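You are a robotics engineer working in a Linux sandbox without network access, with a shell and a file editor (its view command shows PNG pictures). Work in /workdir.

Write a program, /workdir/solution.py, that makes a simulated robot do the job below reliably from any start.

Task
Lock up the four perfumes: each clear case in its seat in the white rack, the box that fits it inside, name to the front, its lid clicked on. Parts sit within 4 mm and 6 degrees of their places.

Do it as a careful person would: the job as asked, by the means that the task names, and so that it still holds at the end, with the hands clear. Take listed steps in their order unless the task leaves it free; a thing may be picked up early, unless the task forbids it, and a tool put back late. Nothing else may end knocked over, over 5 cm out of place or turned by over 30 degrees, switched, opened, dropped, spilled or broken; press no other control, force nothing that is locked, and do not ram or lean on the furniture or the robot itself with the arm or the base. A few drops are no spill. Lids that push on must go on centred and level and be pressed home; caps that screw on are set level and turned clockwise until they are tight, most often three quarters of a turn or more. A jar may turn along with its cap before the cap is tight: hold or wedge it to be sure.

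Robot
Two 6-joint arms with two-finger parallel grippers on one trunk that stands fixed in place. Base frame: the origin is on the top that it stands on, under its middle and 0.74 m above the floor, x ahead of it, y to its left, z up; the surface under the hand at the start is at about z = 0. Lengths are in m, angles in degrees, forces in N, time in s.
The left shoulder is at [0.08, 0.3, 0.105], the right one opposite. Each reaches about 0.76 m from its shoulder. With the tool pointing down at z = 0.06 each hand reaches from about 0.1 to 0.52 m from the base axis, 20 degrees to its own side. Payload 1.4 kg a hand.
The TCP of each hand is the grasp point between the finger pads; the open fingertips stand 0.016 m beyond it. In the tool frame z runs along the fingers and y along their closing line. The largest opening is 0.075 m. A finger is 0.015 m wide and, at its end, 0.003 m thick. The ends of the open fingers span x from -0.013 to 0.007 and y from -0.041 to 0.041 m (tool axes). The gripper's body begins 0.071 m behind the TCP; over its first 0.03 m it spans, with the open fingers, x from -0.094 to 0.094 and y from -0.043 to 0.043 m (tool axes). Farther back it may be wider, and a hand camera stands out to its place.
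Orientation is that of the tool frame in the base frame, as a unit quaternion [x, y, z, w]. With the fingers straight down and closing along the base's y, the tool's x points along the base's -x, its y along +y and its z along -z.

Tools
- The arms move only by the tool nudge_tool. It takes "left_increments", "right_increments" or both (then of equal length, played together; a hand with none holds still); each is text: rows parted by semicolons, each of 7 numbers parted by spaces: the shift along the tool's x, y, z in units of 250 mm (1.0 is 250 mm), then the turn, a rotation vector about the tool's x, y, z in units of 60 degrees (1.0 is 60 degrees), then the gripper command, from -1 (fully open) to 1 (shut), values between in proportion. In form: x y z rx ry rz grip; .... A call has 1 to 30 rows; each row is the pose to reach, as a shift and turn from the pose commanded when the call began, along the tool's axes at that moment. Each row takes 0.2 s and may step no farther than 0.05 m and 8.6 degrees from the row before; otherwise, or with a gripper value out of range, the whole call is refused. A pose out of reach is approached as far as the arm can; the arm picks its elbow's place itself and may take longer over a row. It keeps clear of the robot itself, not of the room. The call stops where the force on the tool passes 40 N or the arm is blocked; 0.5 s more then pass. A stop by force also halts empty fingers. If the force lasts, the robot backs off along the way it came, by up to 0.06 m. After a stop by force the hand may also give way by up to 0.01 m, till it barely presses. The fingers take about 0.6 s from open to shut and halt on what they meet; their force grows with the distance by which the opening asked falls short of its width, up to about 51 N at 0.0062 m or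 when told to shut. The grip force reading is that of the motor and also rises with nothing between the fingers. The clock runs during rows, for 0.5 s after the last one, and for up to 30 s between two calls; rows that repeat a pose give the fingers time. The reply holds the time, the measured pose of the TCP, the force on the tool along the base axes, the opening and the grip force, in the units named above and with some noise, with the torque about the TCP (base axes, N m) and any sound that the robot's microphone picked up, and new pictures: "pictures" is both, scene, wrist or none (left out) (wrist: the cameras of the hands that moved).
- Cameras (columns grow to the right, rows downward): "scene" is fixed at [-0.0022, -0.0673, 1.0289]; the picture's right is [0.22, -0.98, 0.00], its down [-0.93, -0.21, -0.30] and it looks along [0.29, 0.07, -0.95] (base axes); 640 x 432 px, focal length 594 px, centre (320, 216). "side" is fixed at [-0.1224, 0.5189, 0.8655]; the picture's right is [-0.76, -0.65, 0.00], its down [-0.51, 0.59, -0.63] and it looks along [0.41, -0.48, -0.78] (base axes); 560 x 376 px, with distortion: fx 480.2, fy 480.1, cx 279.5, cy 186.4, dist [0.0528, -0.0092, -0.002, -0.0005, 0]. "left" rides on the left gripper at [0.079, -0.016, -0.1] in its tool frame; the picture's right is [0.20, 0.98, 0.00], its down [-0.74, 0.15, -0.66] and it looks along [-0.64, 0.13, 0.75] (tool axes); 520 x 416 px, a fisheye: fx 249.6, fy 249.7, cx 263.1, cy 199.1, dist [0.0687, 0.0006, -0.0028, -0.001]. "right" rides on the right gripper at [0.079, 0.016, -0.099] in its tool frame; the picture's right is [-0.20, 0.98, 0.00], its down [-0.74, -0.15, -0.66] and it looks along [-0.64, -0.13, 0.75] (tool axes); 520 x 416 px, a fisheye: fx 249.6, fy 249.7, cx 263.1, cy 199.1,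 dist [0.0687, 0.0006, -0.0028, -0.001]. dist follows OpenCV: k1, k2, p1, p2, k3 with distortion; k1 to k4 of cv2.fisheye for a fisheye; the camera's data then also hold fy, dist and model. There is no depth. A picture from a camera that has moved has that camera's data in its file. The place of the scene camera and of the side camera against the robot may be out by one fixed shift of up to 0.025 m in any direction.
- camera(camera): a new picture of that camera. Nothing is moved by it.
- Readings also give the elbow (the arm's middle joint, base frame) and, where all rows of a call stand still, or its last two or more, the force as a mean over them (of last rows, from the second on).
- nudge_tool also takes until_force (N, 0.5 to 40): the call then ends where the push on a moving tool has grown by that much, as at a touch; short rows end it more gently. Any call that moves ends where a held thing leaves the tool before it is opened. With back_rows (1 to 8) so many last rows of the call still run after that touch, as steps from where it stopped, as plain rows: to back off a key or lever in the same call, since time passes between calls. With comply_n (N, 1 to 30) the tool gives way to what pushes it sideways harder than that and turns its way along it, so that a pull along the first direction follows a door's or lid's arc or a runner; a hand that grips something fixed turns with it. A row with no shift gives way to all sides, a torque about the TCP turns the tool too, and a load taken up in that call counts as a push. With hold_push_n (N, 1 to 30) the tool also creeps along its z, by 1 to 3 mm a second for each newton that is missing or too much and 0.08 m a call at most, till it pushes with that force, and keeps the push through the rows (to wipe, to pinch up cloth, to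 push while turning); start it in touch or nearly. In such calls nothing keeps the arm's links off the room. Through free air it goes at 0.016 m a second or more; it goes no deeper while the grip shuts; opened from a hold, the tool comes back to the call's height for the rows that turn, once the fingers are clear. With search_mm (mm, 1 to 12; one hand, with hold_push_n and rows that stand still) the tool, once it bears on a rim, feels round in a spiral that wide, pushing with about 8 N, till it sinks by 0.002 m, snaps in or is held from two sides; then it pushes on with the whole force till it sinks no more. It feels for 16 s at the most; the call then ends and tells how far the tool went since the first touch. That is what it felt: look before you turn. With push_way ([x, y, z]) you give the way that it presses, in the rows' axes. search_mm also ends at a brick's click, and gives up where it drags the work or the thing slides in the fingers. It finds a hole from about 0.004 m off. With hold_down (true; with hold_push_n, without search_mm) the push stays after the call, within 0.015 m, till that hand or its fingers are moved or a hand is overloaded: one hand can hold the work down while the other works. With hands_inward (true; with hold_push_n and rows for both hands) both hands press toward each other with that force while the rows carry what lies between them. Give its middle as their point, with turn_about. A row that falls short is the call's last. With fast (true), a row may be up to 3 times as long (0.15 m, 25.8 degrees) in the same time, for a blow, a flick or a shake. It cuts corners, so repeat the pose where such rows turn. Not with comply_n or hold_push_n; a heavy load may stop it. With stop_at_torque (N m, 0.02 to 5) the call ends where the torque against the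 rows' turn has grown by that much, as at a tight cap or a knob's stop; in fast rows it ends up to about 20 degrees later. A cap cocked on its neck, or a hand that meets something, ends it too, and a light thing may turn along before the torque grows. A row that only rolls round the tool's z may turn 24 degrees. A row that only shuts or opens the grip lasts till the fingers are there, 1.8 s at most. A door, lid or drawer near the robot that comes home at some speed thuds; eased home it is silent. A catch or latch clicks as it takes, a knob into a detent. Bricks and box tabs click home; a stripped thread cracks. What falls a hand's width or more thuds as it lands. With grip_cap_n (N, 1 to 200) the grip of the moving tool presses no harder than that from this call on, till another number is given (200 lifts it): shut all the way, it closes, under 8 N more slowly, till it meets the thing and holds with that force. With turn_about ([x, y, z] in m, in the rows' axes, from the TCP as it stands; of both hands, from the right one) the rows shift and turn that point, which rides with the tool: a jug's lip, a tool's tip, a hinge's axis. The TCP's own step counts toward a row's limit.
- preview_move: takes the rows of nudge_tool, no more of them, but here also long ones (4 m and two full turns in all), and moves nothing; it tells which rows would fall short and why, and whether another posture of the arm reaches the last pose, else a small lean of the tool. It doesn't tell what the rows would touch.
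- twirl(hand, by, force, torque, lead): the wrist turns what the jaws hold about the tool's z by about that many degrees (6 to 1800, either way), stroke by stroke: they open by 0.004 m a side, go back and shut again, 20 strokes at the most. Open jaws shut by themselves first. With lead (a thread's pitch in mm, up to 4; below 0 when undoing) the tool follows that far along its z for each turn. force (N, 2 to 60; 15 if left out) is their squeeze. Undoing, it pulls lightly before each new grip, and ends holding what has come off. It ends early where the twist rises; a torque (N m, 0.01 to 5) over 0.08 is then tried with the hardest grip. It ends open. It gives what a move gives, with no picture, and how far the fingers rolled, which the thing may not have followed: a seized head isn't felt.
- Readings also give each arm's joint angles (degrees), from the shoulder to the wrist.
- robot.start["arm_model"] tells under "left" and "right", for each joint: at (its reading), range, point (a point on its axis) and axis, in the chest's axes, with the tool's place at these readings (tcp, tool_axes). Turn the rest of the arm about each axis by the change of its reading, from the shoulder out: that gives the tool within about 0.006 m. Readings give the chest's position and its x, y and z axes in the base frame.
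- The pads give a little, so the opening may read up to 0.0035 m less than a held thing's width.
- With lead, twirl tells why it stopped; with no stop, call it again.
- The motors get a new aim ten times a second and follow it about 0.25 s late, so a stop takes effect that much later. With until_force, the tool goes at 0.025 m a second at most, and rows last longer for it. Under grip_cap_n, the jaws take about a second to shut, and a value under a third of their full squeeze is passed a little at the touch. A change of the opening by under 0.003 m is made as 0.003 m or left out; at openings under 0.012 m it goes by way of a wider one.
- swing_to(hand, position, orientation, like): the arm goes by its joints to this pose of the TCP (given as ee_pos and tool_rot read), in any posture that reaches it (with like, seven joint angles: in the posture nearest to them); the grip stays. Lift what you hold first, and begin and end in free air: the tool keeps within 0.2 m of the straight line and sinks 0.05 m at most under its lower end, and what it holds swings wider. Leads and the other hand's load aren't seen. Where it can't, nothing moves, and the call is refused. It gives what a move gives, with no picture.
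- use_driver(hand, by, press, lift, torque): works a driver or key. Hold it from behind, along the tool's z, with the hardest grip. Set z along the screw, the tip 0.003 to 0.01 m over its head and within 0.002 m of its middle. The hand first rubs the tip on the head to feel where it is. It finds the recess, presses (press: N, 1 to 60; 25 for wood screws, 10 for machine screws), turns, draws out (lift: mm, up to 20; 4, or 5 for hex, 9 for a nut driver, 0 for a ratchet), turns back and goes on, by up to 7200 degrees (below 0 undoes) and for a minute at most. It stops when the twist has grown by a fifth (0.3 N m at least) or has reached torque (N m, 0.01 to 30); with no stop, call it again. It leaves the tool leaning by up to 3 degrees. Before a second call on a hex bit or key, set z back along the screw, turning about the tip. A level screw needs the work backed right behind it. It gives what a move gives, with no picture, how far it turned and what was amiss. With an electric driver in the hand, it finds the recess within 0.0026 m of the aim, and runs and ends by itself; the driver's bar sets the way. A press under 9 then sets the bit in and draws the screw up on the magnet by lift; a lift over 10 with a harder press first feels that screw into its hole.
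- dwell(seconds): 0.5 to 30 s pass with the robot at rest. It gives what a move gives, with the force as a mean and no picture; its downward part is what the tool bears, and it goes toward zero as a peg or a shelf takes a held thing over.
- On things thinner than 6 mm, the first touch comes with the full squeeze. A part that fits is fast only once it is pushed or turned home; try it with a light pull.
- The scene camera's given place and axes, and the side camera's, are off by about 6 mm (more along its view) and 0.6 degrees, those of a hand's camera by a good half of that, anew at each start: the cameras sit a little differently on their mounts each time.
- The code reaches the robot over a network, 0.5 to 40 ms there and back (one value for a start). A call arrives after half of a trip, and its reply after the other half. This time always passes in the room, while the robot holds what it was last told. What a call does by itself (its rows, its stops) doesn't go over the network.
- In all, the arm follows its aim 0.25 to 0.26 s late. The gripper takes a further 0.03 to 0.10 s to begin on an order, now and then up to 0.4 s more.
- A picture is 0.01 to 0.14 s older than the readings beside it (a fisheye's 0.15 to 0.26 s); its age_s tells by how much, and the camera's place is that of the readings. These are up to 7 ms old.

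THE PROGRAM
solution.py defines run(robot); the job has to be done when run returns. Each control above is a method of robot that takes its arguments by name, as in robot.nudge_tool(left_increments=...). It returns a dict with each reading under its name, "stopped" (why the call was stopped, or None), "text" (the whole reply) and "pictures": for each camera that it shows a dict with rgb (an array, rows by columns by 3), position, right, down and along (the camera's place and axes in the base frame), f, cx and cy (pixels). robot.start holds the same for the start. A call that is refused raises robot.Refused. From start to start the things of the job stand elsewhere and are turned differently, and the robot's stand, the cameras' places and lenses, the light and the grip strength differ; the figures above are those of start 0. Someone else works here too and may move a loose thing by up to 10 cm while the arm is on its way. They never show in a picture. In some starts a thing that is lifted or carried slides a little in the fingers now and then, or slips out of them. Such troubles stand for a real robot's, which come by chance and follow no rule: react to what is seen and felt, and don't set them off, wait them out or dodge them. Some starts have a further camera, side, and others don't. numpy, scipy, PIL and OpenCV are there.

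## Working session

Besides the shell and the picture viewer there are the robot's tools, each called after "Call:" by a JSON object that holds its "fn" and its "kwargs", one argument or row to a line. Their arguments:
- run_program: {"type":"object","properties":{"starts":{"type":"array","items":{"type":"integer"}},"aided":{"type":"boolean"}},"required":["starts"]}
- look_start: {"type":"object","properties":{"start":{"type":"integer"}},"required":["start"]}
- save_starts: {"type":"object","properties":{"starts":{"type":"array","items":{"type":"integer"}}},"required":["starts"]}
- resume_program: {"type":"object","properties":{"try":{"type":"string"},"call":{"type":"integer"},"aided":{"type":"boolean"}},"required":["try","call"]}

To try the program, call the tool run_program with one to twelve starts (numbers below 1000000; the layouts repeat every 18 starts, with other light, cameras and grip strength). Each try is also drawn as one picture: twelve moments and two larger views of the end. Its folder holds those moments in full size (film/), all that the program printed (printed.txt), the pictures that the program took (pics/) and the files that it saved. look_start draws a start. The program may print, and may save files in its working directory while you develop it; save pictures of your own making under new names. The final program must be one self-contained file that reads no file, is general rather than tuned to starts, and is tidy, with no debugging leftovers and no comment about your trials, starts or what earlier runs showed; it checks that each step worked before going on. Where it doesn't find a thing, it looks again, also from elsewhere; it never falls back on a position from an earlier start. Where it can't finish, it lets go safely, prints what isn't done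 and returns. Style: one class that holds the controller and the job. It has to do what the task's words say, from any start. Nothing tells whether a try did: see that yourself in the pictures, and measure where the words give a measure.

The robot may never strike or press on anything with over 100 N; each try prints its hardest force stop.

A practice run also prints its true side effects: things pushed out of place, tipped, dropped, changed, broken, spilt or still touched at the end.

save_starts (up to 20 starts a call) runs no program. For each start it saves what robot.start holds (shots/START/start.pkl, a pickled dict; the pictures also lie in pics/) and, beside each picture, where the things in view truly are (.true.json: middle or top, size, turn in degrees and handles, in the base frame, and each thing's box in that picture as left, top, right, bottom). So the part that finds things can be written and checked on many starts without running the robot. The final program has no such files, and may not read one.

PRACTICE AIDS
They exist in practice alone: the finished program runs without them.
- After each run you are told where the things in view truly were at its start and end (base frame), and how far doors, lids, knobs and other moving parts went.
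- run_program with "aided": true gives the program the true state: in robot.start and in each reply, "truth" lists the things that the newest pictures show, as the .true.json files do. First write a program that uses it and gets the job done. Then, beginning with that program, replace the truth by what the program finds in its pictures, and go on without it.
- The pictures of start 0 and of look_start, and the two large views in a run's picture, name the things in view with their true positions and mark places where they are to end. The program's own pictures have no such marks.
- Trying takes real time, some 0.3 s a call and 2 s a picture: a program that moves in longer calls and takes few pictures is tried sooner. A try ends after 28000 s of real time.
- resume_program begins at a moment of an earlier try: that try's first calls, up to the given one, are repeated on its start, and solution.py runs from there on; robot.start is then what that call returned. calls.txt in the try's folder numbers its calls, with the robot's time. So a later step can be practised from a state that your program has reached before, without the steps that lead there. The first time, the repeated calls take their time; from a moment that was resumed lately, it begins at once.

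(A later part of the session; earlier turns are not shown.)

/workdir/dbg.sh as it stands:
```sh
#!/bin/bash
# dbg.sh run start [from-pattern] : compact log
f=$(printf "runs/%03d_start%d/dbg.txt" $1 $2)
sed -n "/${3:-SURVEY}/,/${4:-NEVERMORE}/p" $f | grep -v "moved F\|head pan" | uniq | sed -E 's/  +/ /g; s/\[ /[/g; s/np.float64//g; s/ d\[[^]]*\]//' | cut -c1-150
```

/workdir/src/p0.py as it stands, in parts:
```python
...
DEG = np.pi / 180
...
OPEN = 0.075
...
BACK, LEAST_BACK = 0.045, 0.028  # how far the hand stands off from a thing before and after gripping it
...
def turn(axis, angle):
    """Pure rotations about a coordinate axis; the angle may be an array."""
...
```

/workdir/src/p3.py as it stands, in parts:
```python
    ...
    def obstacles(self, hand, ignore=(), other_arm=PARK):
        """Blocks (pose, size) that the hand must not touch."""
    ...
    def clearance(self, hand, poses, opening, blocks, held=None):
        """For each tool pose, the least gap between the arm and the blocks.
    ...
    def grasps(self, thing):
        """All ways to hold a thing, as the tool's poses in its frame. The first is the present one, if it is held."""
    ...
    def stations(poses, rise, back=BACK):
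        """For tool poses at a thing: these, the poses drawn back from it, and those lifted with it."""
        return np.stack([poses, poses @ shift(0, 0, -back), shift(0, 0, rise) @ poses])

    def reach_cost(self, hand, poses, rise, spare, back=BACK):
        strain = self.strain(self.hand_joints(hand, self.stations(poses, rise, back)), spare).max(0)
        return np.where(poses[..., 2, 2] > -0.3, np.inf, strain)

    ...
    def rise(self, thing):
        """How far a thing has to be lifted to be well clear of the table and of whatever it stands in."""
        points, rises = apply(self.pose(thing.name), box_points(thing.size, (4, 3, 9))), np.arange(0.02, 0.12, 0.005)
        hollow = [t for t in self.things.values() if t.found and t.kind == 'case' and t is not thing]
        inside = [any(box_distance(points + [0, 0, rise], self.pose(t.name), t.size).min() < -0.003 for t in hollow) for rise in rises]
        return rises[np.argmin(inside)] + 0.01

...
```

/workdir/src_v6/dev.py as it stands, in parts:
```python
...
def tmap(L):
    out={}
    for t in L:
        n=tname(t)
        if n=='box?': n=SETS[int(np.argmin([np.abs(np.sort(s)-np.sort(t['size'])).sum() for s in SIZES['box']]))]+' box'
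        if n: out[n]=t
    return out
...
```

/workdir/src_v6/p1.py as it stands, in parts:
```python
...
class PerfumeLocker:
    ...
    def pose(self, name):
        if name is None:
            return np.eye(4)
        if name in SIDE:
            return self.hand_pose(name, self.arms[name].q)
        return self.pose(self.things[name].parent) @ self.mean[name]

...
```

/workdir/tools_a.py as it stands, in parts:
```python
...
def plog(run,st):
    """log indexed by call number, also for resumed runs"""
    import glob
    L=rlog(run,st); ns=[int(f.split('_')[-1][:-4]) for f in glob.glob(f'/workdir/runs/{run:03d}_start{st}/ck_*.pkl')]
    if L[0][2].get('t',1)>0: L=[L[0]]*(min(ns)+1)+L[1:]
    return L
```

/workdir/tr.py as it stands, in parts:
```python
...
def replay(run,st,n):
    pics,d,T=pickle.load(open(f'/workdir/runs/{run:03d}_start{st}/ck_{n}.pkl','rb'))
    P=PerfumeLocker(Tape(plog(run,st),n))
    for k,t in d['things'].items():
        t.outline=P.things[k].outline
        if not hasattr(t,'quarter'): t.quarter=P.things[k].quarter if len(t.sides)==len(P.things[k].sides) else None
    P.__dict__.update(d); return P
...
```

```bash
cd /workdir && export OMP_NUM_THREADS=1 OPENBLAS_NUM_THREADS=1 && cat src/p0.py | head -120; cat ts.py | head -40
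```

```text
"""Lock up four perfumes: cases into the rack, boxes into the cases, lids clicked on.

The hand cameras do all the seeing. The edges of each thing are fitted in every picture, and one
Kalman filter holds the poses of the things together with the errors of both arms.
A thing's frame lies in the middle of its foot: x along its width, -y to its front, z up.
"""
from types import SimpleNamespace

import cv2
import numpy as np
from scipy.ndimage import gaussian_filter
from scipy.optimize import least_squares
from scipy.spatial.transform import Rotation

DEG = np.pi / 180
SIDE = {'left': 1, 'right': -1}
OTHER = {'left': 'right', 'right': 'left'}

# The parts, from the tall set to the squat one.
SETS = ('tall', 'slim', 'broad', 'squat')
SIZES = {'case': [(0.045 + 0.012 * i, 0.043, 0.108 - 0.016 * i) for i in range(4)],
         'box': [(0.036 + 0.012 * i, 0.034, 0.118 - 0.016 * i) for i in range(4)],
         'lid': [(0.051 + 0.012 * i, 0.049, 0.029) for i in range(4)]}
RACK_SIZE = (0.36, 0.08, 0.022)
LEAFLET_SIZE, BOARD = (0.42, 0.193, 0.265), (0.42, 0.1, 0.3)
SEATS = (-0.1425, -0.0655, 0.0235, 0.1245)
SEAT_FLOOR = 0.008
CASE_FLOOR = 0.004
LID_OVERLAP = 0.0065

# What the parts look like.
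CORNER, STEP, LINE = range(3)
STRIP = (0.349, 0.016)
SEAT_ROOM, CHAMFER = 0.00125, 0.0015
RINGS, RING_INSET = (0.0011, 0.0109), 0.0005
ROUNDING = {'case': (0.5, 0), 'box': (0.1, 0.00023), 'lid': (0.34, 0.00011)}  # how far corners seem cut: pixels, m
DOT = 0.008
DISC, LABEL = 0.62, (0.08, 0.38)
BOX_COLOURS = ((24, 0.25, 0.7), (-80, 0.35, 1.5), (126, 0.4, 1.5), (13, 0.7, 2.5))

# The arms.
LINKS = ((0.02, 0, 0), (0, 0, 0.264), (0.245, 0, 0.06), (0.074, 0, 0), (0, 0, 0), (0.1663, 0, -0.044))
LOW = np.array([-75, -80, 20, -88, 2, -118]) * DEG
HIGH = np.array([110, 110, 172, 88, 178, 118]) * DEG
MARGIN = np.array([2, 2, 2, 3.5, 12, 3.5])
BAND = np.array([0.4, 1.2, 1.05, 1.45, 1.35, 0.85]) * DEG
SCATTER = np.array([0.1, 0.15, 0.22, 0.15, 0.15, 0.15]) * DEG
STIFFNESS = np.array([80, 80, 80, 10, 10, 10])
PARK = np.array([0, -39, 102, 78, 90, 0]) * DEG
SURVEY = np.array([[0, -39, 102, 78, 90, 0], [28, -18, 97, 62, 120, -100], [62, -17, 98, 71, 114, 33],
                   [26, -25, 101, 76, 109, 85], [8, -25, 114, 68, 51, 85], [-22, -41, 109, 76, 70, 84]]) * DEG
OPEN = 0.075
FINGERTIPS = np.array([[0.006, -0.039, 0.0142], [0.006, 0.039, 0.0142]])
GRIP = {'case': 30, 'box': 22, 'lid': 35}
SQUASH = 0.0003
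TOLERANCE = {'case': 0.0006, 'box': 0.0008, 'lid': 0.0005}
HOPS = ((0, 0), (0, 0), (0.0016, 0), (-0.0016, 0), (0, 0.0014), (0, -0.0014))  # toward the camera and across its view
BACK, LEAST_BACK = 0.045, 0.028  # how far the hand stands off from a thing before and after gripping it
REGRIP = 2.5
PATIENCE, ROUNDS = 12, 3

# The robot's stand and the arms' feet: (x, y, size).
STAND = ((0, 0, (0.12, 0.12, 0.08)), (0, 0, (0.06, 0.06, 1)), (0.06, 0.3, (0.08, 0.2, 0.02)), (0.06, -0.3, (0.08, 0.2, 0.02)),
         (0.06, 0.3, (0.13, 0.12, 0.16)), (0.06, -0.3, (0.13, 0.12, 0.16)))


def shift(x, y, z):
    """Pure translations; the arguments may be arrays."""
    p = np.stack(np.broadcast_arrays(x, y, z), -1)
    T = np.tile(np.eye(4), p.shape[:-1] + (1, 1))
    T[..., :3, 3] = p
    return T


def turn(axis, angle):
    """Pure rotations about a coordinate axis; the angle may be an array."""
    T = np.tile(np.eye(4), np.shape(angle) + (1, 1))
    i, j = (axis + 1) % 3, (axis + 2) % 3
    T[..., i, i] = T[..., j, j] = np.cos(angle)
    T[..., j, i] = np.sin(angle)
    T[..., i, j] = -T[..., j, i]
    return T


def frame(rotation, position):
    T = np.eye(4)
    T[:3, :3], T[:3, 3] = rotation, position
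    return T


def inv(T):
    out = np.array(T)
    out[..., :3, :3] = np.swapaxes(T[..., :3, :3], -1, -2)
    out[..., :3, 3:] = -out[..., :3, :3] @ T[..., :3, 3:]
    return out


def apply(T, points):
    return points @ np.swapaxes(T[..., :3, :3], -1, -2) + T[..., None, :3, 3]


def from_twist(d):
    """The pose that has the translation d[:3] and the rotation vector d[3:]."""
    return frame(Rotation.from_rotvec(d[3:]).as_matrix(), d[:3])


def to_twist(T):
    return np.r_[T[:3, 3], Rotation.from_matrix(T[:3, :3]).as_rotvec()]


def adjoint(T):
    """Carries a small twist from the frame T into the frame in which T is given."""
    A = np.zeros((6, 6))
    A[:3, :3] = A[3:, 3:] = T[:3, :3]
    A[:3, 3:] = np.cross(T[:3, 3], T[:3, :3].T).T
    return A


def unit(v):
    return v / (np.linalg.norm(v, axis=-1, keepdims=True) + 1e-12)
from tv import *
import copy
np.set_printoptions(precision=1,suppress=True,linewidth=200)
MM=spread(.001,1)
def states(run,st):
    out={}
    with open(f'/workdir/runs/{run:03d}_start{st}/states.pkl','rb') as f:
        while True:
            try: s=pickle.load(f); out[s[0]]=s[1:]
            except EOFError: break
    return out
_C={}
def at(run,st,k):
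    if (run,st) not in _C: _C[run,st]=(plog(run,st),states(run,st))
    L,S=_C[run,st]; n,d,slack=S[k]; R=Replay(L); R.i=n
    R.start=load(0); P=PerfumeLocker(R); fresh=P.things; P.__dict__.update(copy.deepcopy(d))
    for nm,t in P.things.items():
        t.outline=fresh[nm].outline
        if not hasattr(t,"quarter"): t.quarter=fresh[nm].quarter if len(t.sides)==len(fresh[nm].sides) else None
    for a in P.arms.values(): a.adrift=False
    P.reply=[r for nm,kw,r in L[:n] if nm=='nudge_tool'][-1]; h=L[n][1]['camera']; q=P.arms[h].q; side=P.arms[h].side
    p=P.picture(h); p.q=q; p.side=side; P.arms[h].q=q; P.arms[h].side=side; p.truth=tmap(L[n][2].get('truth',[]))
    return P,p,slack
if __name__=='__main__':
    run,st=int(sys.argv[1]),int(sys.argv[2]); ims=[]; sc=2 if len(sys.argv)<=7 else 1
    for k in map(int,sys.argv[3:]):
        P,p,slack=at(run,st,k); fits=P.track(p,slack); im=canvas(p,sc,False)
        for n,f in fits.items():
            if f is not None: drawfit(im,f,sc)
        cv2.putText(im,str(k),(5,20),0,.7,(255,255,0),2); ims.append(im)
    mosaic('m0',ims,min(len(ims),2 if sc==2 else 4))
```

```bash
cd /workdir && ./dbg.sh 30 412 | awk '/^\[22[0-9] /,/^\[241 /' | cut -c1-200 | head -30; ./dbg.sh 30 412 | head -30 | cut -c1-200
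```

```text
[222 505s] pic 57 r rack:90/253 brc:66/71 *brb:98/50 EST[0.3 1.4 -0. ] TRUE[-1. -2. 0.] y0 t0/0
[223 508s] view 58 right [289.7 -264.4 196.4]
[224 508s] pic 58 r rack:66/75 sqc:88/112 *sqb:100/43
[225 512s] view 59 right [407.2 -162.7 212.5]
[226 512s] pic 59 r sqc:100/23 *sqb:100/37
[227 517s] view 60 right [246. -426.1 180.5]
[228 517s] pic 60 r rack:84/205 sqc:84/112 *sqb:100/47
[229 521s] view 61 right [451.1 -403. 272.9]
[230 521s] pic 61 r rack:100/25 *sqb:89/47
[230 521s] NO PLAN squat box
[230 521s] TROUBLE squat box Trouble('it is out of reach')
[232 534s] view 62 left [245.1 -171.2 199.5]
[233 534s] pic 62 l rack:81/161 sqc:85/112 *sqb:100/41
[235 542s] view 63 right [242. -402.2 200.7]
[236 542s] pic 63 r rack:83/191 sqc:83/112 *sqb:95/47
[237 548s] view 64 right [457. -123.9 230. ]
[238 548s] pic 64 r rack:95/46 sqc:96/82 *sqb:100/33
[239 553s] view 65 right [499.1 -351.7 282. ]
[240 553s] pic 65 r rack:75/109 sqc:78/112 *sqb:100/24
[240 553s] NO PLAN squat box
[240 553s] TROUBLE squat box Trouble('it is out of reach')
[241 559s] view 66 right [280.2 -174.6 190.9]
[30 73s] SURVEY missing [] marks [(5.6), (0.3), (2.1), (0.3)]
[30 73s] PLAN squat case right w43 t30 half1 at [350.9 154.3 0. ] up1.0 
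[33 97s] pic 13 r rack:100/50 *sqc:84/180
[35 102s] grip 42.6 f29.2 centre 0.0
[37 104s] pic 14 r rack:100/37 *sqc:86/102
[39 110s] pic 15 r rack:89/179 *sqc:88/113 EST[-1.4 0.2 32.3] TRUE[-0.5 1. 32. ] y0 t3/0
[43 121s] settle [-1.6 3.3] -> [-0.3 0. -0.2 0.2 -0.1] n 3 h 9.6
[44 121s] pic 16 r rack:83/178 *sqc:83/113 EST[0.8 1.1 23.6] TRUE[1.5 2. 24. ] y0 t2/0
[45 124s] settle [-1.2 0. ] -> [-0. -0.3 -0.3 -0. 0. ] n 1 h 9.3
[50 132s] pic 17 r rack:91/225 *sqc:86/132 EST[0.6 -0.5 -0. ] TRUE[0.5 -0. 0. ] y0 t0/0
[50 132s] PLAN broad case left w43 t5 half0 at [416.2 269.9 0. ] up1.0 stand [170. 110.] up1
[55 149s] pic 18 l rack:95/146 *brc:85/160
[57 154s] grip 42.6 f29.5 centre 0.0
[59 156s] pic 19 l rack:93/89 tac:36/143! *brc:76/116
[62 164s] pic 20 l rack:98/158 *brc:81/117
[65 170s] PLAN broad case right w43 t10 half1 at [170. 110. 0.] up1.0 
[69 183s] pic 21 r rack:98/66 *brc:88/173
[71 188s] grip 42.6 f27.9 centre -0.1
[73 190s] pic 22 r rack:98/52 *brc:91/120
[75 196s] pic 23 r rack:92/145 *brc:80/120 EST[-2.4 0. 34.4] TRUE[-1.5 -0. 35. ] y0 t3/0
[77 201s] settle [-1.4 2.9] -> [-0.1 0.6 -0.1 0.2 0.2] n 1 h 9.6
[78 201s] pic 24 r rack:90/145 *brc:84/119 EST[-0.1 0.1 23.3] TRUE[1.5 -0. 24. ] y0 t2/0
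[86 224s] settle [-0.6 0.7] -> [0.6 0.7 0. -0.1 0.8] n 8 h 9.4
[91 233s] pic 25 r rack:94/175 *brc:89/128 EST[0.3 -0.3 -0. ] TRUE[0.5 -1. 0. ] y0 t0/0
[91 233s] PLAN slim case left w56 t20 half1 at [448.8 157.3 0. ] up1.0 
[95 243s] pic 26 l rack:90/179 *slc:87/162
[97 248s] grip 56.6 f28.2 centre 0.2
[99 250s] pic 27 l rack:95/154 *slc:86/115
[101 254s] pic 28 l rack:90/254 *slc:86/115 EST[-0.4 2.7 36.2] TRUE[0.5 2. 37. ] y0 t3/0
[107 271s] settle [4.1 0.5] -> [0.3 0.1 0.2 0.3 -0.8] n 5 h 10.5
```

```bash
cd /workdir && export OMP_NUM_THREADS=1 OPENBLAS_NUM_THREADS=1 && cat > t72.py <<'E'
from tr import *
P=replay(30,412,230); t=P.things['squat box']
print(P.pose(t.name)*1000, t.marks, t.fallen, t.parent)
for n,o in P.things.items(): print(n,o.found,P.pose(n)[:3,3]*1000,np.arctan2(*P.pose(n)[1::-1,0])/DEG, o.size*1000)
g=P.grasps(t); h='right'
leans = np.array([0, 6, -6, 12, -12, 18, -18]) * DEG
poses = P.pose(t.name) @ g.pose @ turn(1, g.tilt) @ turn(0, leans)[:, None] @ turn(1, -g.tilt)
for back in (BACK,LEAST_BACK):
  rc=P.reach_cost(h,poses,P.rise(t),0,back)
  print(back,np.isfinite(rc).sum(1), P.rise(t))
  for k,j in zip(*np.nonzero(np.isfinite(rc))):
    st=P.stations(poses[k,j][None],P.rise(t))
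    B=P.obstacles(h,[t.name])
    gaps=[P.clearance(h,st,min(g.width[j]+.012,OPEN),[b]).min() for b in B]
    if back==BACK: print(leans[k]/DEG,g.width[j],g.tilt[j]/DEG,g.top[j],round(rc[k,j],1),min(gaps)*1000,np.argmin(gaps),len(B))
L=P.robot.L
print(tmap(L[0][2].get('truth',[])) .get('squat box') if 0 else '')
for i in range(222,232):
    r=L[i][2]
    if 'truth' in r and 'squat box' in tmap(r['truth']): print(tmap(r['truth'])['squat box']); break
E
python3 t72.py | cut -c1-250 | head -70
```

```text
[[-395.1  918.6    0.   557.1]
 [-918.6 -395.1   -0.  -349.7]
 [  -0.    -0.  1000.     0. ]
 [   0.     0.     0.  1000. ]] [ 68.8  16.  -30.8  16.4 -31.2  17.   69.1  17. ] False None
rack True [412.2 -84.8   0. ] -89.52526866993962 [360.  80.  22.]
leaflet True [ 615.4 -155.5    0. ] -92.2628489227984 [420. 193. 265.]
tall case True [410.1  58.1   8. ] -89.55009874610487 [ 45.  43. 108.]
slim case True [411. -19.   8.] 90.53707487979635 [57. 43. 92.]
broad case True [ 411.5 -108.9    8. ] 90.86328448531053 [69. 43. 76.]
squat case True [ 412.4 -209.9    8. ] 90.67945944898268 [81. 43. 60.]
tall box True [408.9  58.   12. ] -89.70253020719123 [ 36.  34. 118.]
slim box True [409.7 -18.1  12. ] -89.48861549337312 [ 48.  34. 102.]
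broad box True [ 409.9 -108.5   12. ] -88.86647204917382 [60. 34. 86.]
squat box True [ 557.1 -349.7    0. ] -113.27509897782441 [72. 34. 70.]
tall lid True [ 257.1 -139.7    0. ] -147.82533404437123 [51. 49. 29.]
slim lid True [295.4 -32.7   0. ] 90.63424591996419 [63. 49. 29.]
broad lid True [ 266.2 -280.2    0. ] 88.22646915745042 [75. 49. 29.]
squat lid True [185.8 -36.9   0. ] 102.83404853372039 [87. 49. 29.]
0.045 [30 32 35 36 39 44 38] 0.03
0.0 0.07200000000000001 -50.0 False 0.0 -40.865351327156205 22 34
0.0 0.07200000000000001 -45.0 False 0.0 -40.66716980572525 22 34
0.0 0.07200000000000001 -40.0 False 0.0 -40.34470730508587 22 34
0.0 0.07200000000000001 -35.0 False 0.0 -39.900417959576174 22 34
0.0 0.07200000000000001 -29.999999999999996 False 0.0 -39.74079496112371 22 34
0.0 0.07200000000000001 -25.0 False 0.0 -40.22169070070043 22 34
0.0 0.07200000000000001 -20.0 False 0.0 -40.58169582604565 22 34
0.0 0.07200000000000001 20.0 True 0.1 -35.409173721218124 22 34
0.0 0.07200000000000001 25.0 True 0.0 -35.7136119573351 22 34
0.0 0.07200000000000001 29.999999999999996 True 0.0 -35.89348953783994 22 34
0.0 0.07200000000000001 35.0 True 0.0 -35.947437485731875 22 34
0.0 0.07200000000000001 40.0 True 0.0 -35.87504522455274 22 34
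0.0 0.07200000000000001 45.0 True 0.0 -35.67686370312179 22 34
0.0 0.07200000000000001 50.0 True 0.0 -35.3544012024824 22 34
0.0 0.07200000000000001 55.0 True 0.0 -34.91011185697271 22 34
0.0 0.07200000000000001 59.99999999999999 True 0.0 -34.75048885852024 22 34
0.0 0.034 35.0 False 1.8 -18.11003537180463 17 34
0.0 0.034 40.0 False 0.8 -10.368285309773594 17 34
0.0 0.034 45.0 False 0.5 -1.971738774643815 22 34
0.0 0.034 50.0 False 0.4 -2.4769028999299114 22 34
0.0 0.034 55.0 False 0.4 -2.9155700373093425 22 34
0.0 0.034 59.99999999999999 False 0.6 -3.2844016649923384 22 34
0.0 0.034 -50.0 False 1.3 -2.4769028999299114 22 34
0.0 0.034 -45.0 False 1.2 -1.971738774643815 22 34
0.0 0.034 -40.0 False 1.5 -1.4039222654709111 22 34
0.0 0.034 -50.0 True 0.6 -20.983179040856783 22 34
0.0 0.034 -45.0 True 0.7 -20.523177883404216 22 34
0.0 0.034 -40.0 True 1.1 -19.94763255632667 22 34
0.0 0.034 -35.0 True 1.9 -19.26092330708712 22 34
0.0 0.034 55.0 True 2.3 -21.324135142120003 22 34
6.0 0.07200000000000001 -50.0 False 0.0 -43.64172010951686 22 34
6.0 0.07200000000000001 -45.0 False 0.0 -43.420795678062944 22 34
6.0 0.07200000000000001 -40.0 False 0.0 -43.0801560427268 22 34
6.0 0.07200000000000001 -35.0 False 0.0 -42.622393676817104 22 34
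6.0 0.07200000000000001 -29.999999999999996 False 0.0 -42.71231880872226 22 34
6.0 0.07200000000000001 -25.0 False 0.0 -43.149458614932186 22 34
6.0 0.07200000000000001 -20.0 False 0.0 -43.46894825614804 22 34
6.0 0.07200000000000001 20.0 True 0.5 -37.01204274006645 22 34
6.0 0.07200000000000001 25.0 True 0.0 -37.35514063694456 22 34
6.0 0.07200000000000001 29.999999999999996 True 0.0 -37.57676989774153 22 34
6.0 0.07200000000000001 35.0 True 0.0 -37.6752437899592 22 34
6.0 0.07200000000000001 40.0 True 0.0 -37.64981286781768 22 34
6.0 0.07200000000000001 45.0 True 0.0 -37.500670675990015 22 34
6.0 0.07200000000000001 50.0 True 0.0 -37.228952276610606 22 34
6.0 0.07200000000000001 55.0 True 0.0 -36.83672561076671 22 34
6.0 0.07200000000000001 59.99999999999999 True 0.0 -36.326975760218396 22 34
6.0 0.034 -50.0 False 0.1 -4.620943819213561 22 34
6.0 0.034 -45.0 False 0.1 -4.166831727906099 22 34
6.0 0.034 -40.0 False 0.2 -3.639818251293177 22 34
6.0 0.034 -35.0 False 0.3 -3.3048422244473032 22 34
6.0 0.034 -29.999999999999996 False 0.6 -7.416006898970575 0 34
```

```bash
cd /workdir && export OMP_NUM_THREADS=1 OPENBLAS_NUM_THREADS=1 && cat > t73.py <<'E'
from tr import *
for run,st in ((30,412),):
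    L=plog(run,st)
    seen={}
    for i,(n,k,r) in enumerate(L):
        for t in r.get('truth',[]) if isinstance(r,dict) else []:
            key=t['name']
            if ('leaf' in key or 'squat' in key and 'box' in key or 'rack' in key):
                v=(tuple(np.round(t.get('centre',t.get('top',[0])),3)),t.get('yaw'),tuple(t.get('size',[])))
                if seen.get(key)!=v: seen[key]=v; print(i,key,v)
E
python3 t73.py | head -20; grep -n "leaflet\|LEAFLET\|BOARD" src/p*.py | cut -c1-220
```

```text
0 perfume rack ((np.float64(0.411), np.float64(-0.091), np.float64(0.011)), -90.0, (0.36, 0.08, 0.022))
38 perfume rack leaflet ((np.float64(0.616), np.float64(-0.027), np.float64(0.133)), -91.0, (0.42, 0.193, 0.265))
src/p0.py:25:LEAFLET_SIZE, BOARD = (0.42, 0.193, 0.265), (0.42, 0.1, 0.3)
src/p1.py:38:        self.add_thing('leaflet', 'leaflet', None, LEAFLET_SIZE)
src/p1.py:111:        """The pose and size of the block that a thing takes up. The leaflet's is a board that leans back."""
src/p1.py:112:        if thing.kind == 'leaflet':
src/p1.py:113:            return self.pose(thing.name) @ shift(0, -thing.size[1] / 2, 0) @ turn(0, -30 * DEG) @ shift(0, 0.05, 0), np.array(BOARD)
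src/p2.py:26:        elif kind == 'leaflet':
src/p2.py:42:            count = max(3, int(length / {'rack': 0.006, 'leaflet': 0.012, 'case': 0.004}.get(kind, 0.003)))
src/p2.py:118:            elif thing.kind == 'leaflet':
src/p2.py:182:        if thing.kind in ('case', 'leaflet'):
src/p2b.py:57:        things = [t for t in self.things.values() if t.found and t.kind != 'leaflet' and t.name not in picture.used]
src/p2b.py:218:        known = [t for t in self.things.values() if t.found and t.kind != 'leaflet' and thing.kind != 'rack']
src/p2b.py:319:        _, pose = self.candidates(self.things['leaflet'], own['left'][:2] + own['right'][:2], area, np.eye(4), 2)[0]
src/p2b.py:320:        self.reset('leaflet', None, pose, np.zeros(6))
```

View /workdir/runs/030_start412/film.png

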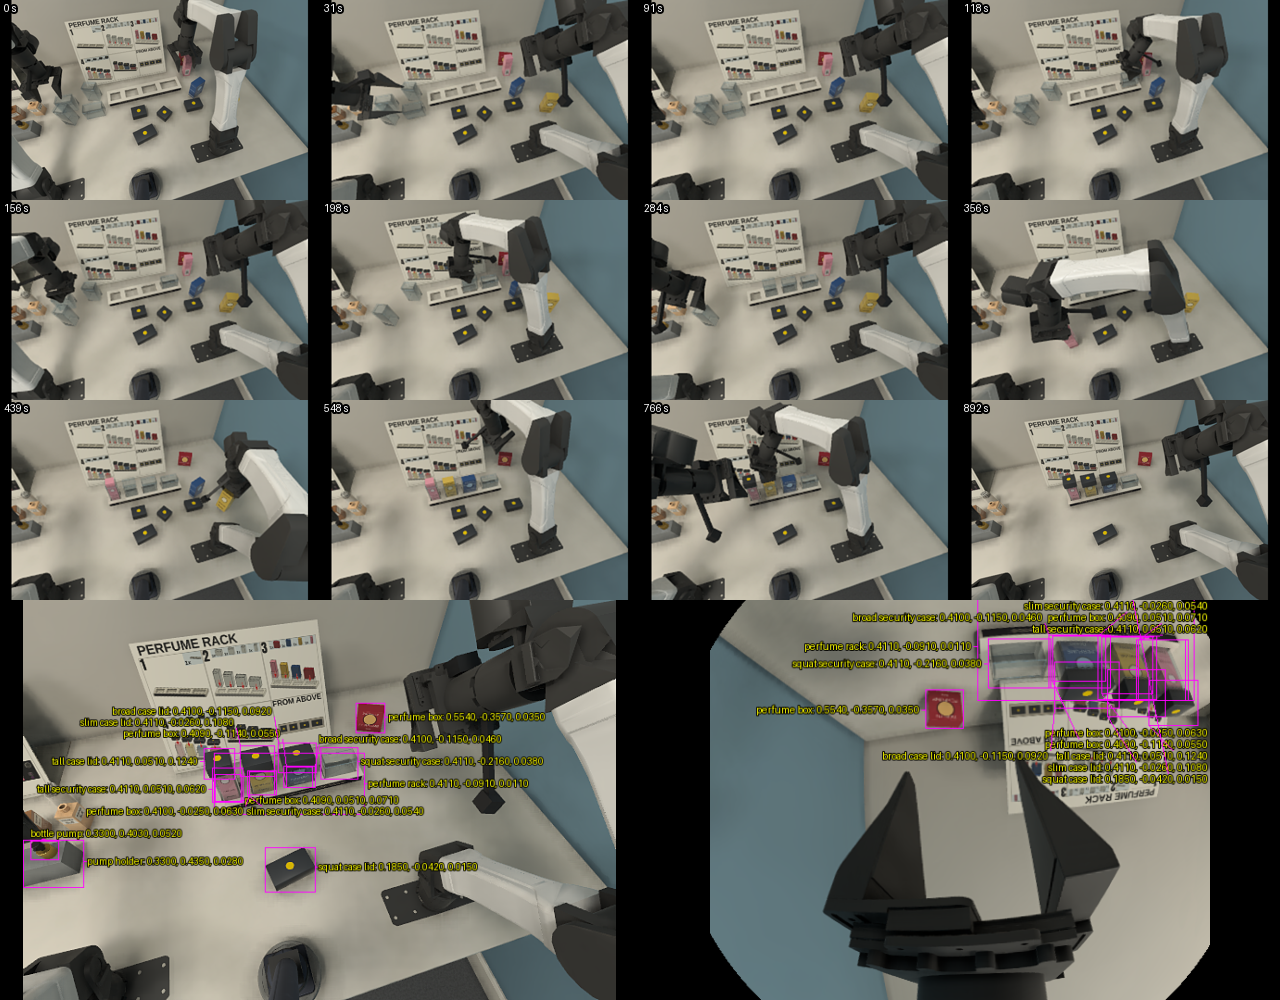

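```bash
cd /workdir && sed -n 1,135p src/p2.py
```

```text
    # ------------------------------------------------------------------ pictures and edges

    @staticmethod
    def outline(kind, size):
        """Points on a thing's edges.

        An edge is a CORNER between the faces with the normals a and b, or else a STEP or a LINE
        on the face with the normal a, with b across it, toward the side that is less like the thing.
        """
        (w, d, h), (x, y, z), edges = size, np.eye(3), []

        def rectangle(middle, u, v, style, normal, sign=1):
            for p, q in ((u, v), (-u, v), (v, u), (-v, u)):
                edges.append((middle + p - q, middle + p + q, style, normal, sign * unit(p)))

        if kind == 'rack':
            rectangle(h * z, w / 2 * x, d / 2 * y, STEP, z)
            rectangle(-d / 2 * y + (h / 2 + 0.0008) * z, STRIP[0] / 2 * x, STRIP[1] / 2 * z, STEP, -y, -1)
            del edges[3]
            for seat, case in zip(SEATS, SIZES['case']):
                for style, out, up in ((CORNER, SEAT_ROOM + CHAMFER, h), (STEP, SEAT_ROOM, h - CHAMFER)):
                    rectangle(seat * x + up * z, (case[0] / 2 + out) * x, (case[1] / 2 + out) * y, style, z, -1)
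                    edges[-4:] = [(*e[:3], z, unit(z + e[4])) if style == CORNER else (*e[:3], unit(z + e[4]), unit(e[4] - z))
                                  for e in edges[-4:]]
        elif kind == 'leaflet':
            up, normal, foot = np.array([0, 0.5, 0.866]), np.array([0, -0.866, 0.5]), np.array([0, -d / 2, 0.002])
            edges += [(foot + s * up - 0.2 * x, foot + s * up + 0.2 * x, LINE, normal, up) for s in (0.009, 0.138, 0.268)]
            edges += [(foot + s * x + 0.01 * up, foot + s * x + 0.268 * up, LINE, normal, x) for s in (-0.203, -0.068, 0.068, 0.203)]
        else:
            if kind == 'case':
                for height in (RINGS[0], h - RINGS[1]):
                    rectangle(height * z, (w / 2 - RING_INSET) * x, (d / 2 - RING_INSET) * y, LINE, 0 * z)
            else:
                rectangle(0 * z, w / 2 * x, d / 2 * y, CORNER, -z)
            rectangle(h * z, w / 2 * x, d / 2 * y, CORNER, z)
            edges += [(a * w / 2 * x + b * d / 2 * y, a * w / 2 * x + b * d / 2 * y + h * z, CORNER, a * x, b * y)
                      for a in (-1, 1) for b in (-1, 1)]
        rows = []
        for k, (start, end, style, a, b) in enumerate(edges):
            length = np.linalg.norm(end - start)
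            count = max(3, int(length / {'rack': 0.006, 'leaflet': 0.012, 'case': 0.004}.get(kind, 0.003)))
            rows += [(start + (end - start) * s / length, unit(end - start), style, a, b, k)
                     for s in np.linspace(0.003, length - 0.003, count)]
        if kind == 'lid':
            for k, angle in enumerate(np.arange(12) * 30 * DEG):
                out = np.array([np.cos(angle), np.sin(angle), 0])
                rows.append((h * z + DOT * out, np.cross(z, out), STEP, z, -out, len(edges) + k // 3))
        return SimpleNamespace(**dict(zip(('points', 'along', 'style', 'a', 'b', 'edge'), map(np.array, zip(*rows)))))

    @staticmethod
    def project(picture, points):
        """Pixels of points in the camera's frame."""
        lens = picture.lens
        radius = np.hypot(points[..., 0], points[..., 1]) + 1e-9
        angle = np.minimum(np.arctan2(radius, points[..., 2]), 1.5)
        k, square = [float(v) for v in lens['dist']], angle * angle
        scale = angle * (1 + square * (k[0] + square * (k[1] + square * (k[2] + square * k[3])))) / radius
        return np.stack([lens['f'] * points[..., 0] * scale + lens['cx'], lens['fy'] * points[..., 1] * scale + lens['cy']], -1)

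    @staticmethod
    def lookup(image, pixels):
        """The nearest pixels' values; outside the picture, those of its border."""
        return image[np.clip(pixels[..., 1] + 0.5, 0, image.shape[0] - 1).astype(np.int32),
                     np.clip(pixels[..., 0] + 0.5, 0, image.shape[1] - 1).astype(np.int32)]

    def picture(self, hand):
        """A new picture of the hand's camera, with its colours balanced and the gripper masked out."""
        arm, data = self.arms[hand], self.robot.camera(camera=hand)['pictures'][hand]
        if arm.camera is None:
            axes = Rotation.from_matrix(np.array([data['right'], data['down'], data['along']]).T)
            arm.camera = inv(chain(hand, arm.q)[-1]) @ frame(axes.as_matrix(), data['position'])
        rgb = data['rgb'].astype(np.float32)
        picture = SimpleNamespace(hand=hand, lens=data, q=arm.q, side=arm.side, cues={}, used=set())
        logs = np.log(rgb[::3, ::3] + 10)
        level = np.percentile(logs[..., 1], 90)
        chroma = (logs - logs[..., 1:2])[logs[..., 1] > level - 0.4]
        arm.white = np.median(chroma, 0) if arm.white is None else arm.white
        for _ in range(4):
            near = np.linalg.norm(chroma - arm.white, axis=1)
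            arm.white = np.median(chroma[near <= max(0.07, np.percentile(near, 5))], 0)
        picture.rgb = ((rgb + 10) / np.exp(level + arm.white)).astype(np.float32)
        picture.free = self.free_pixels(picture)
        return picture

    def free_pixels(self, picture):
        """Where the picture shows neither a gripper nor the lens's rim."""
        lens, camera = picture.lens, inv(self.camera_pose(picture))
        rows, columns = np.indices(picture.rgb.shape[:2])
        grippers = {hand: np.zeros(rows.shape, np.uint8) for hand in SIDE}
        for hand in SIDE:
            points = self.hand_points(self.reply[hand + '_grip_width'])
            fingers = points[points[:, 3] == 0, :3]
            for part in (fingers[fingers[:, 1] > 0], fingers[fingers[:, 1] < 0],
                         box_points((0.09, 0.1, 0.06), (3, 9, 5)) + [-0.045, 0, -0.13]):
                part = apply(camera @ self.pose(hand), part)
                if part[:, 2].min() > 0:
                    cv2.fillConvexPoly(grippers[hand], cv2.convexHull(self.project(picture, part).astype(np.int32)), 1)
        own, dark = grippers[picture.hand], cv2.blur(picture.rgb.max(2), (3, 3)) < 0.55
        hidden = (cv2.dilate(own, np.ones((21, 21))) > 0) & dark | (cv2.erode(own, np.ones((15, 15))) > 0)
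        hidden |= (cv2.erode(grippers[OTHER[picture.hand]], np.ones((3, 3))) > 0) & dark
        hidden |= np.hypot(columns - lens['cx'], rows - lens['cy']) > 288
        hidden[[0, -1]] = hidden[:, [0, -1]] = True
        return cv2.dilate(hidden.astype(np.uint8), np.ones((7, 7))) == 0

    @staticmethod
    def cue(picture, thing):
        """How much each pixel looks like the thing: about 1 on it and 0 on the table."""
        key = (thing.kind, thing.index if thing.kind == 'box' else None)
        if key not in picture.cues:
            red, green, blue = cv2.split(np.log(cv2.GaussianBlur(picture.rgb, (0, 0), 0.6)))
            if thing.kind == 'case':
                cue = np.clip(((green + blue) / 2 - red) / 0.1, -2, 4) * np.clip((green + 1.5) / 0.5, 0, 1)
            elif thing.kind == 'rack':
                cue = 1 + green / 0.3
            elif thing.kind == 'lid':
                cue = np.clip((-np.maximum(np.maximum(red, green), blue) - 0.3) / 0.6, -0.3, 1.3)
            elif thing.kind == 'leaflet':
                grey = cv2.GaussianBlur(green, (0, 0), 0.5)
                cue = np.clip(cv2.morphologyEx(grey, cv2.MORPH_BLACKHAT, np.ones((7, 7))) / 0.06, 0, 1.5)
            else:
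                hue, least, most = BOX_COLOURS[thing.index]
                strength = np.hypot(red - green, blue - green)
                off = np.angle(np.exp(1j * (np.arctan2(blue - green, red - green) - hue * DEG)))
                cue = np.exp(-(off / (30 * DEG)) ** 4) * np.clip(strength / least, 0, 1) * np.clip(4 - 3 * strength / most, 0, 1)
            picture.cues[key] = cue.astype(np.float32)
        return picture.cues[key]

    def unhidden(self, eye, points, thing):
        """Which points of a thing no other thing hides from the eye (all in the table's frame). Cases blur a box."""
        free, blurred = np.ones(points.shape[:-1], bool), thing is not None and thing.kind == 'box'
        for other in self.things.values():
            if other.found and other is not thing and (other.kind != 'case' or blurred):
                pose, size = self.block(other)
                T = inv(pose @ shift(0, 0, size[2] / 2))
```

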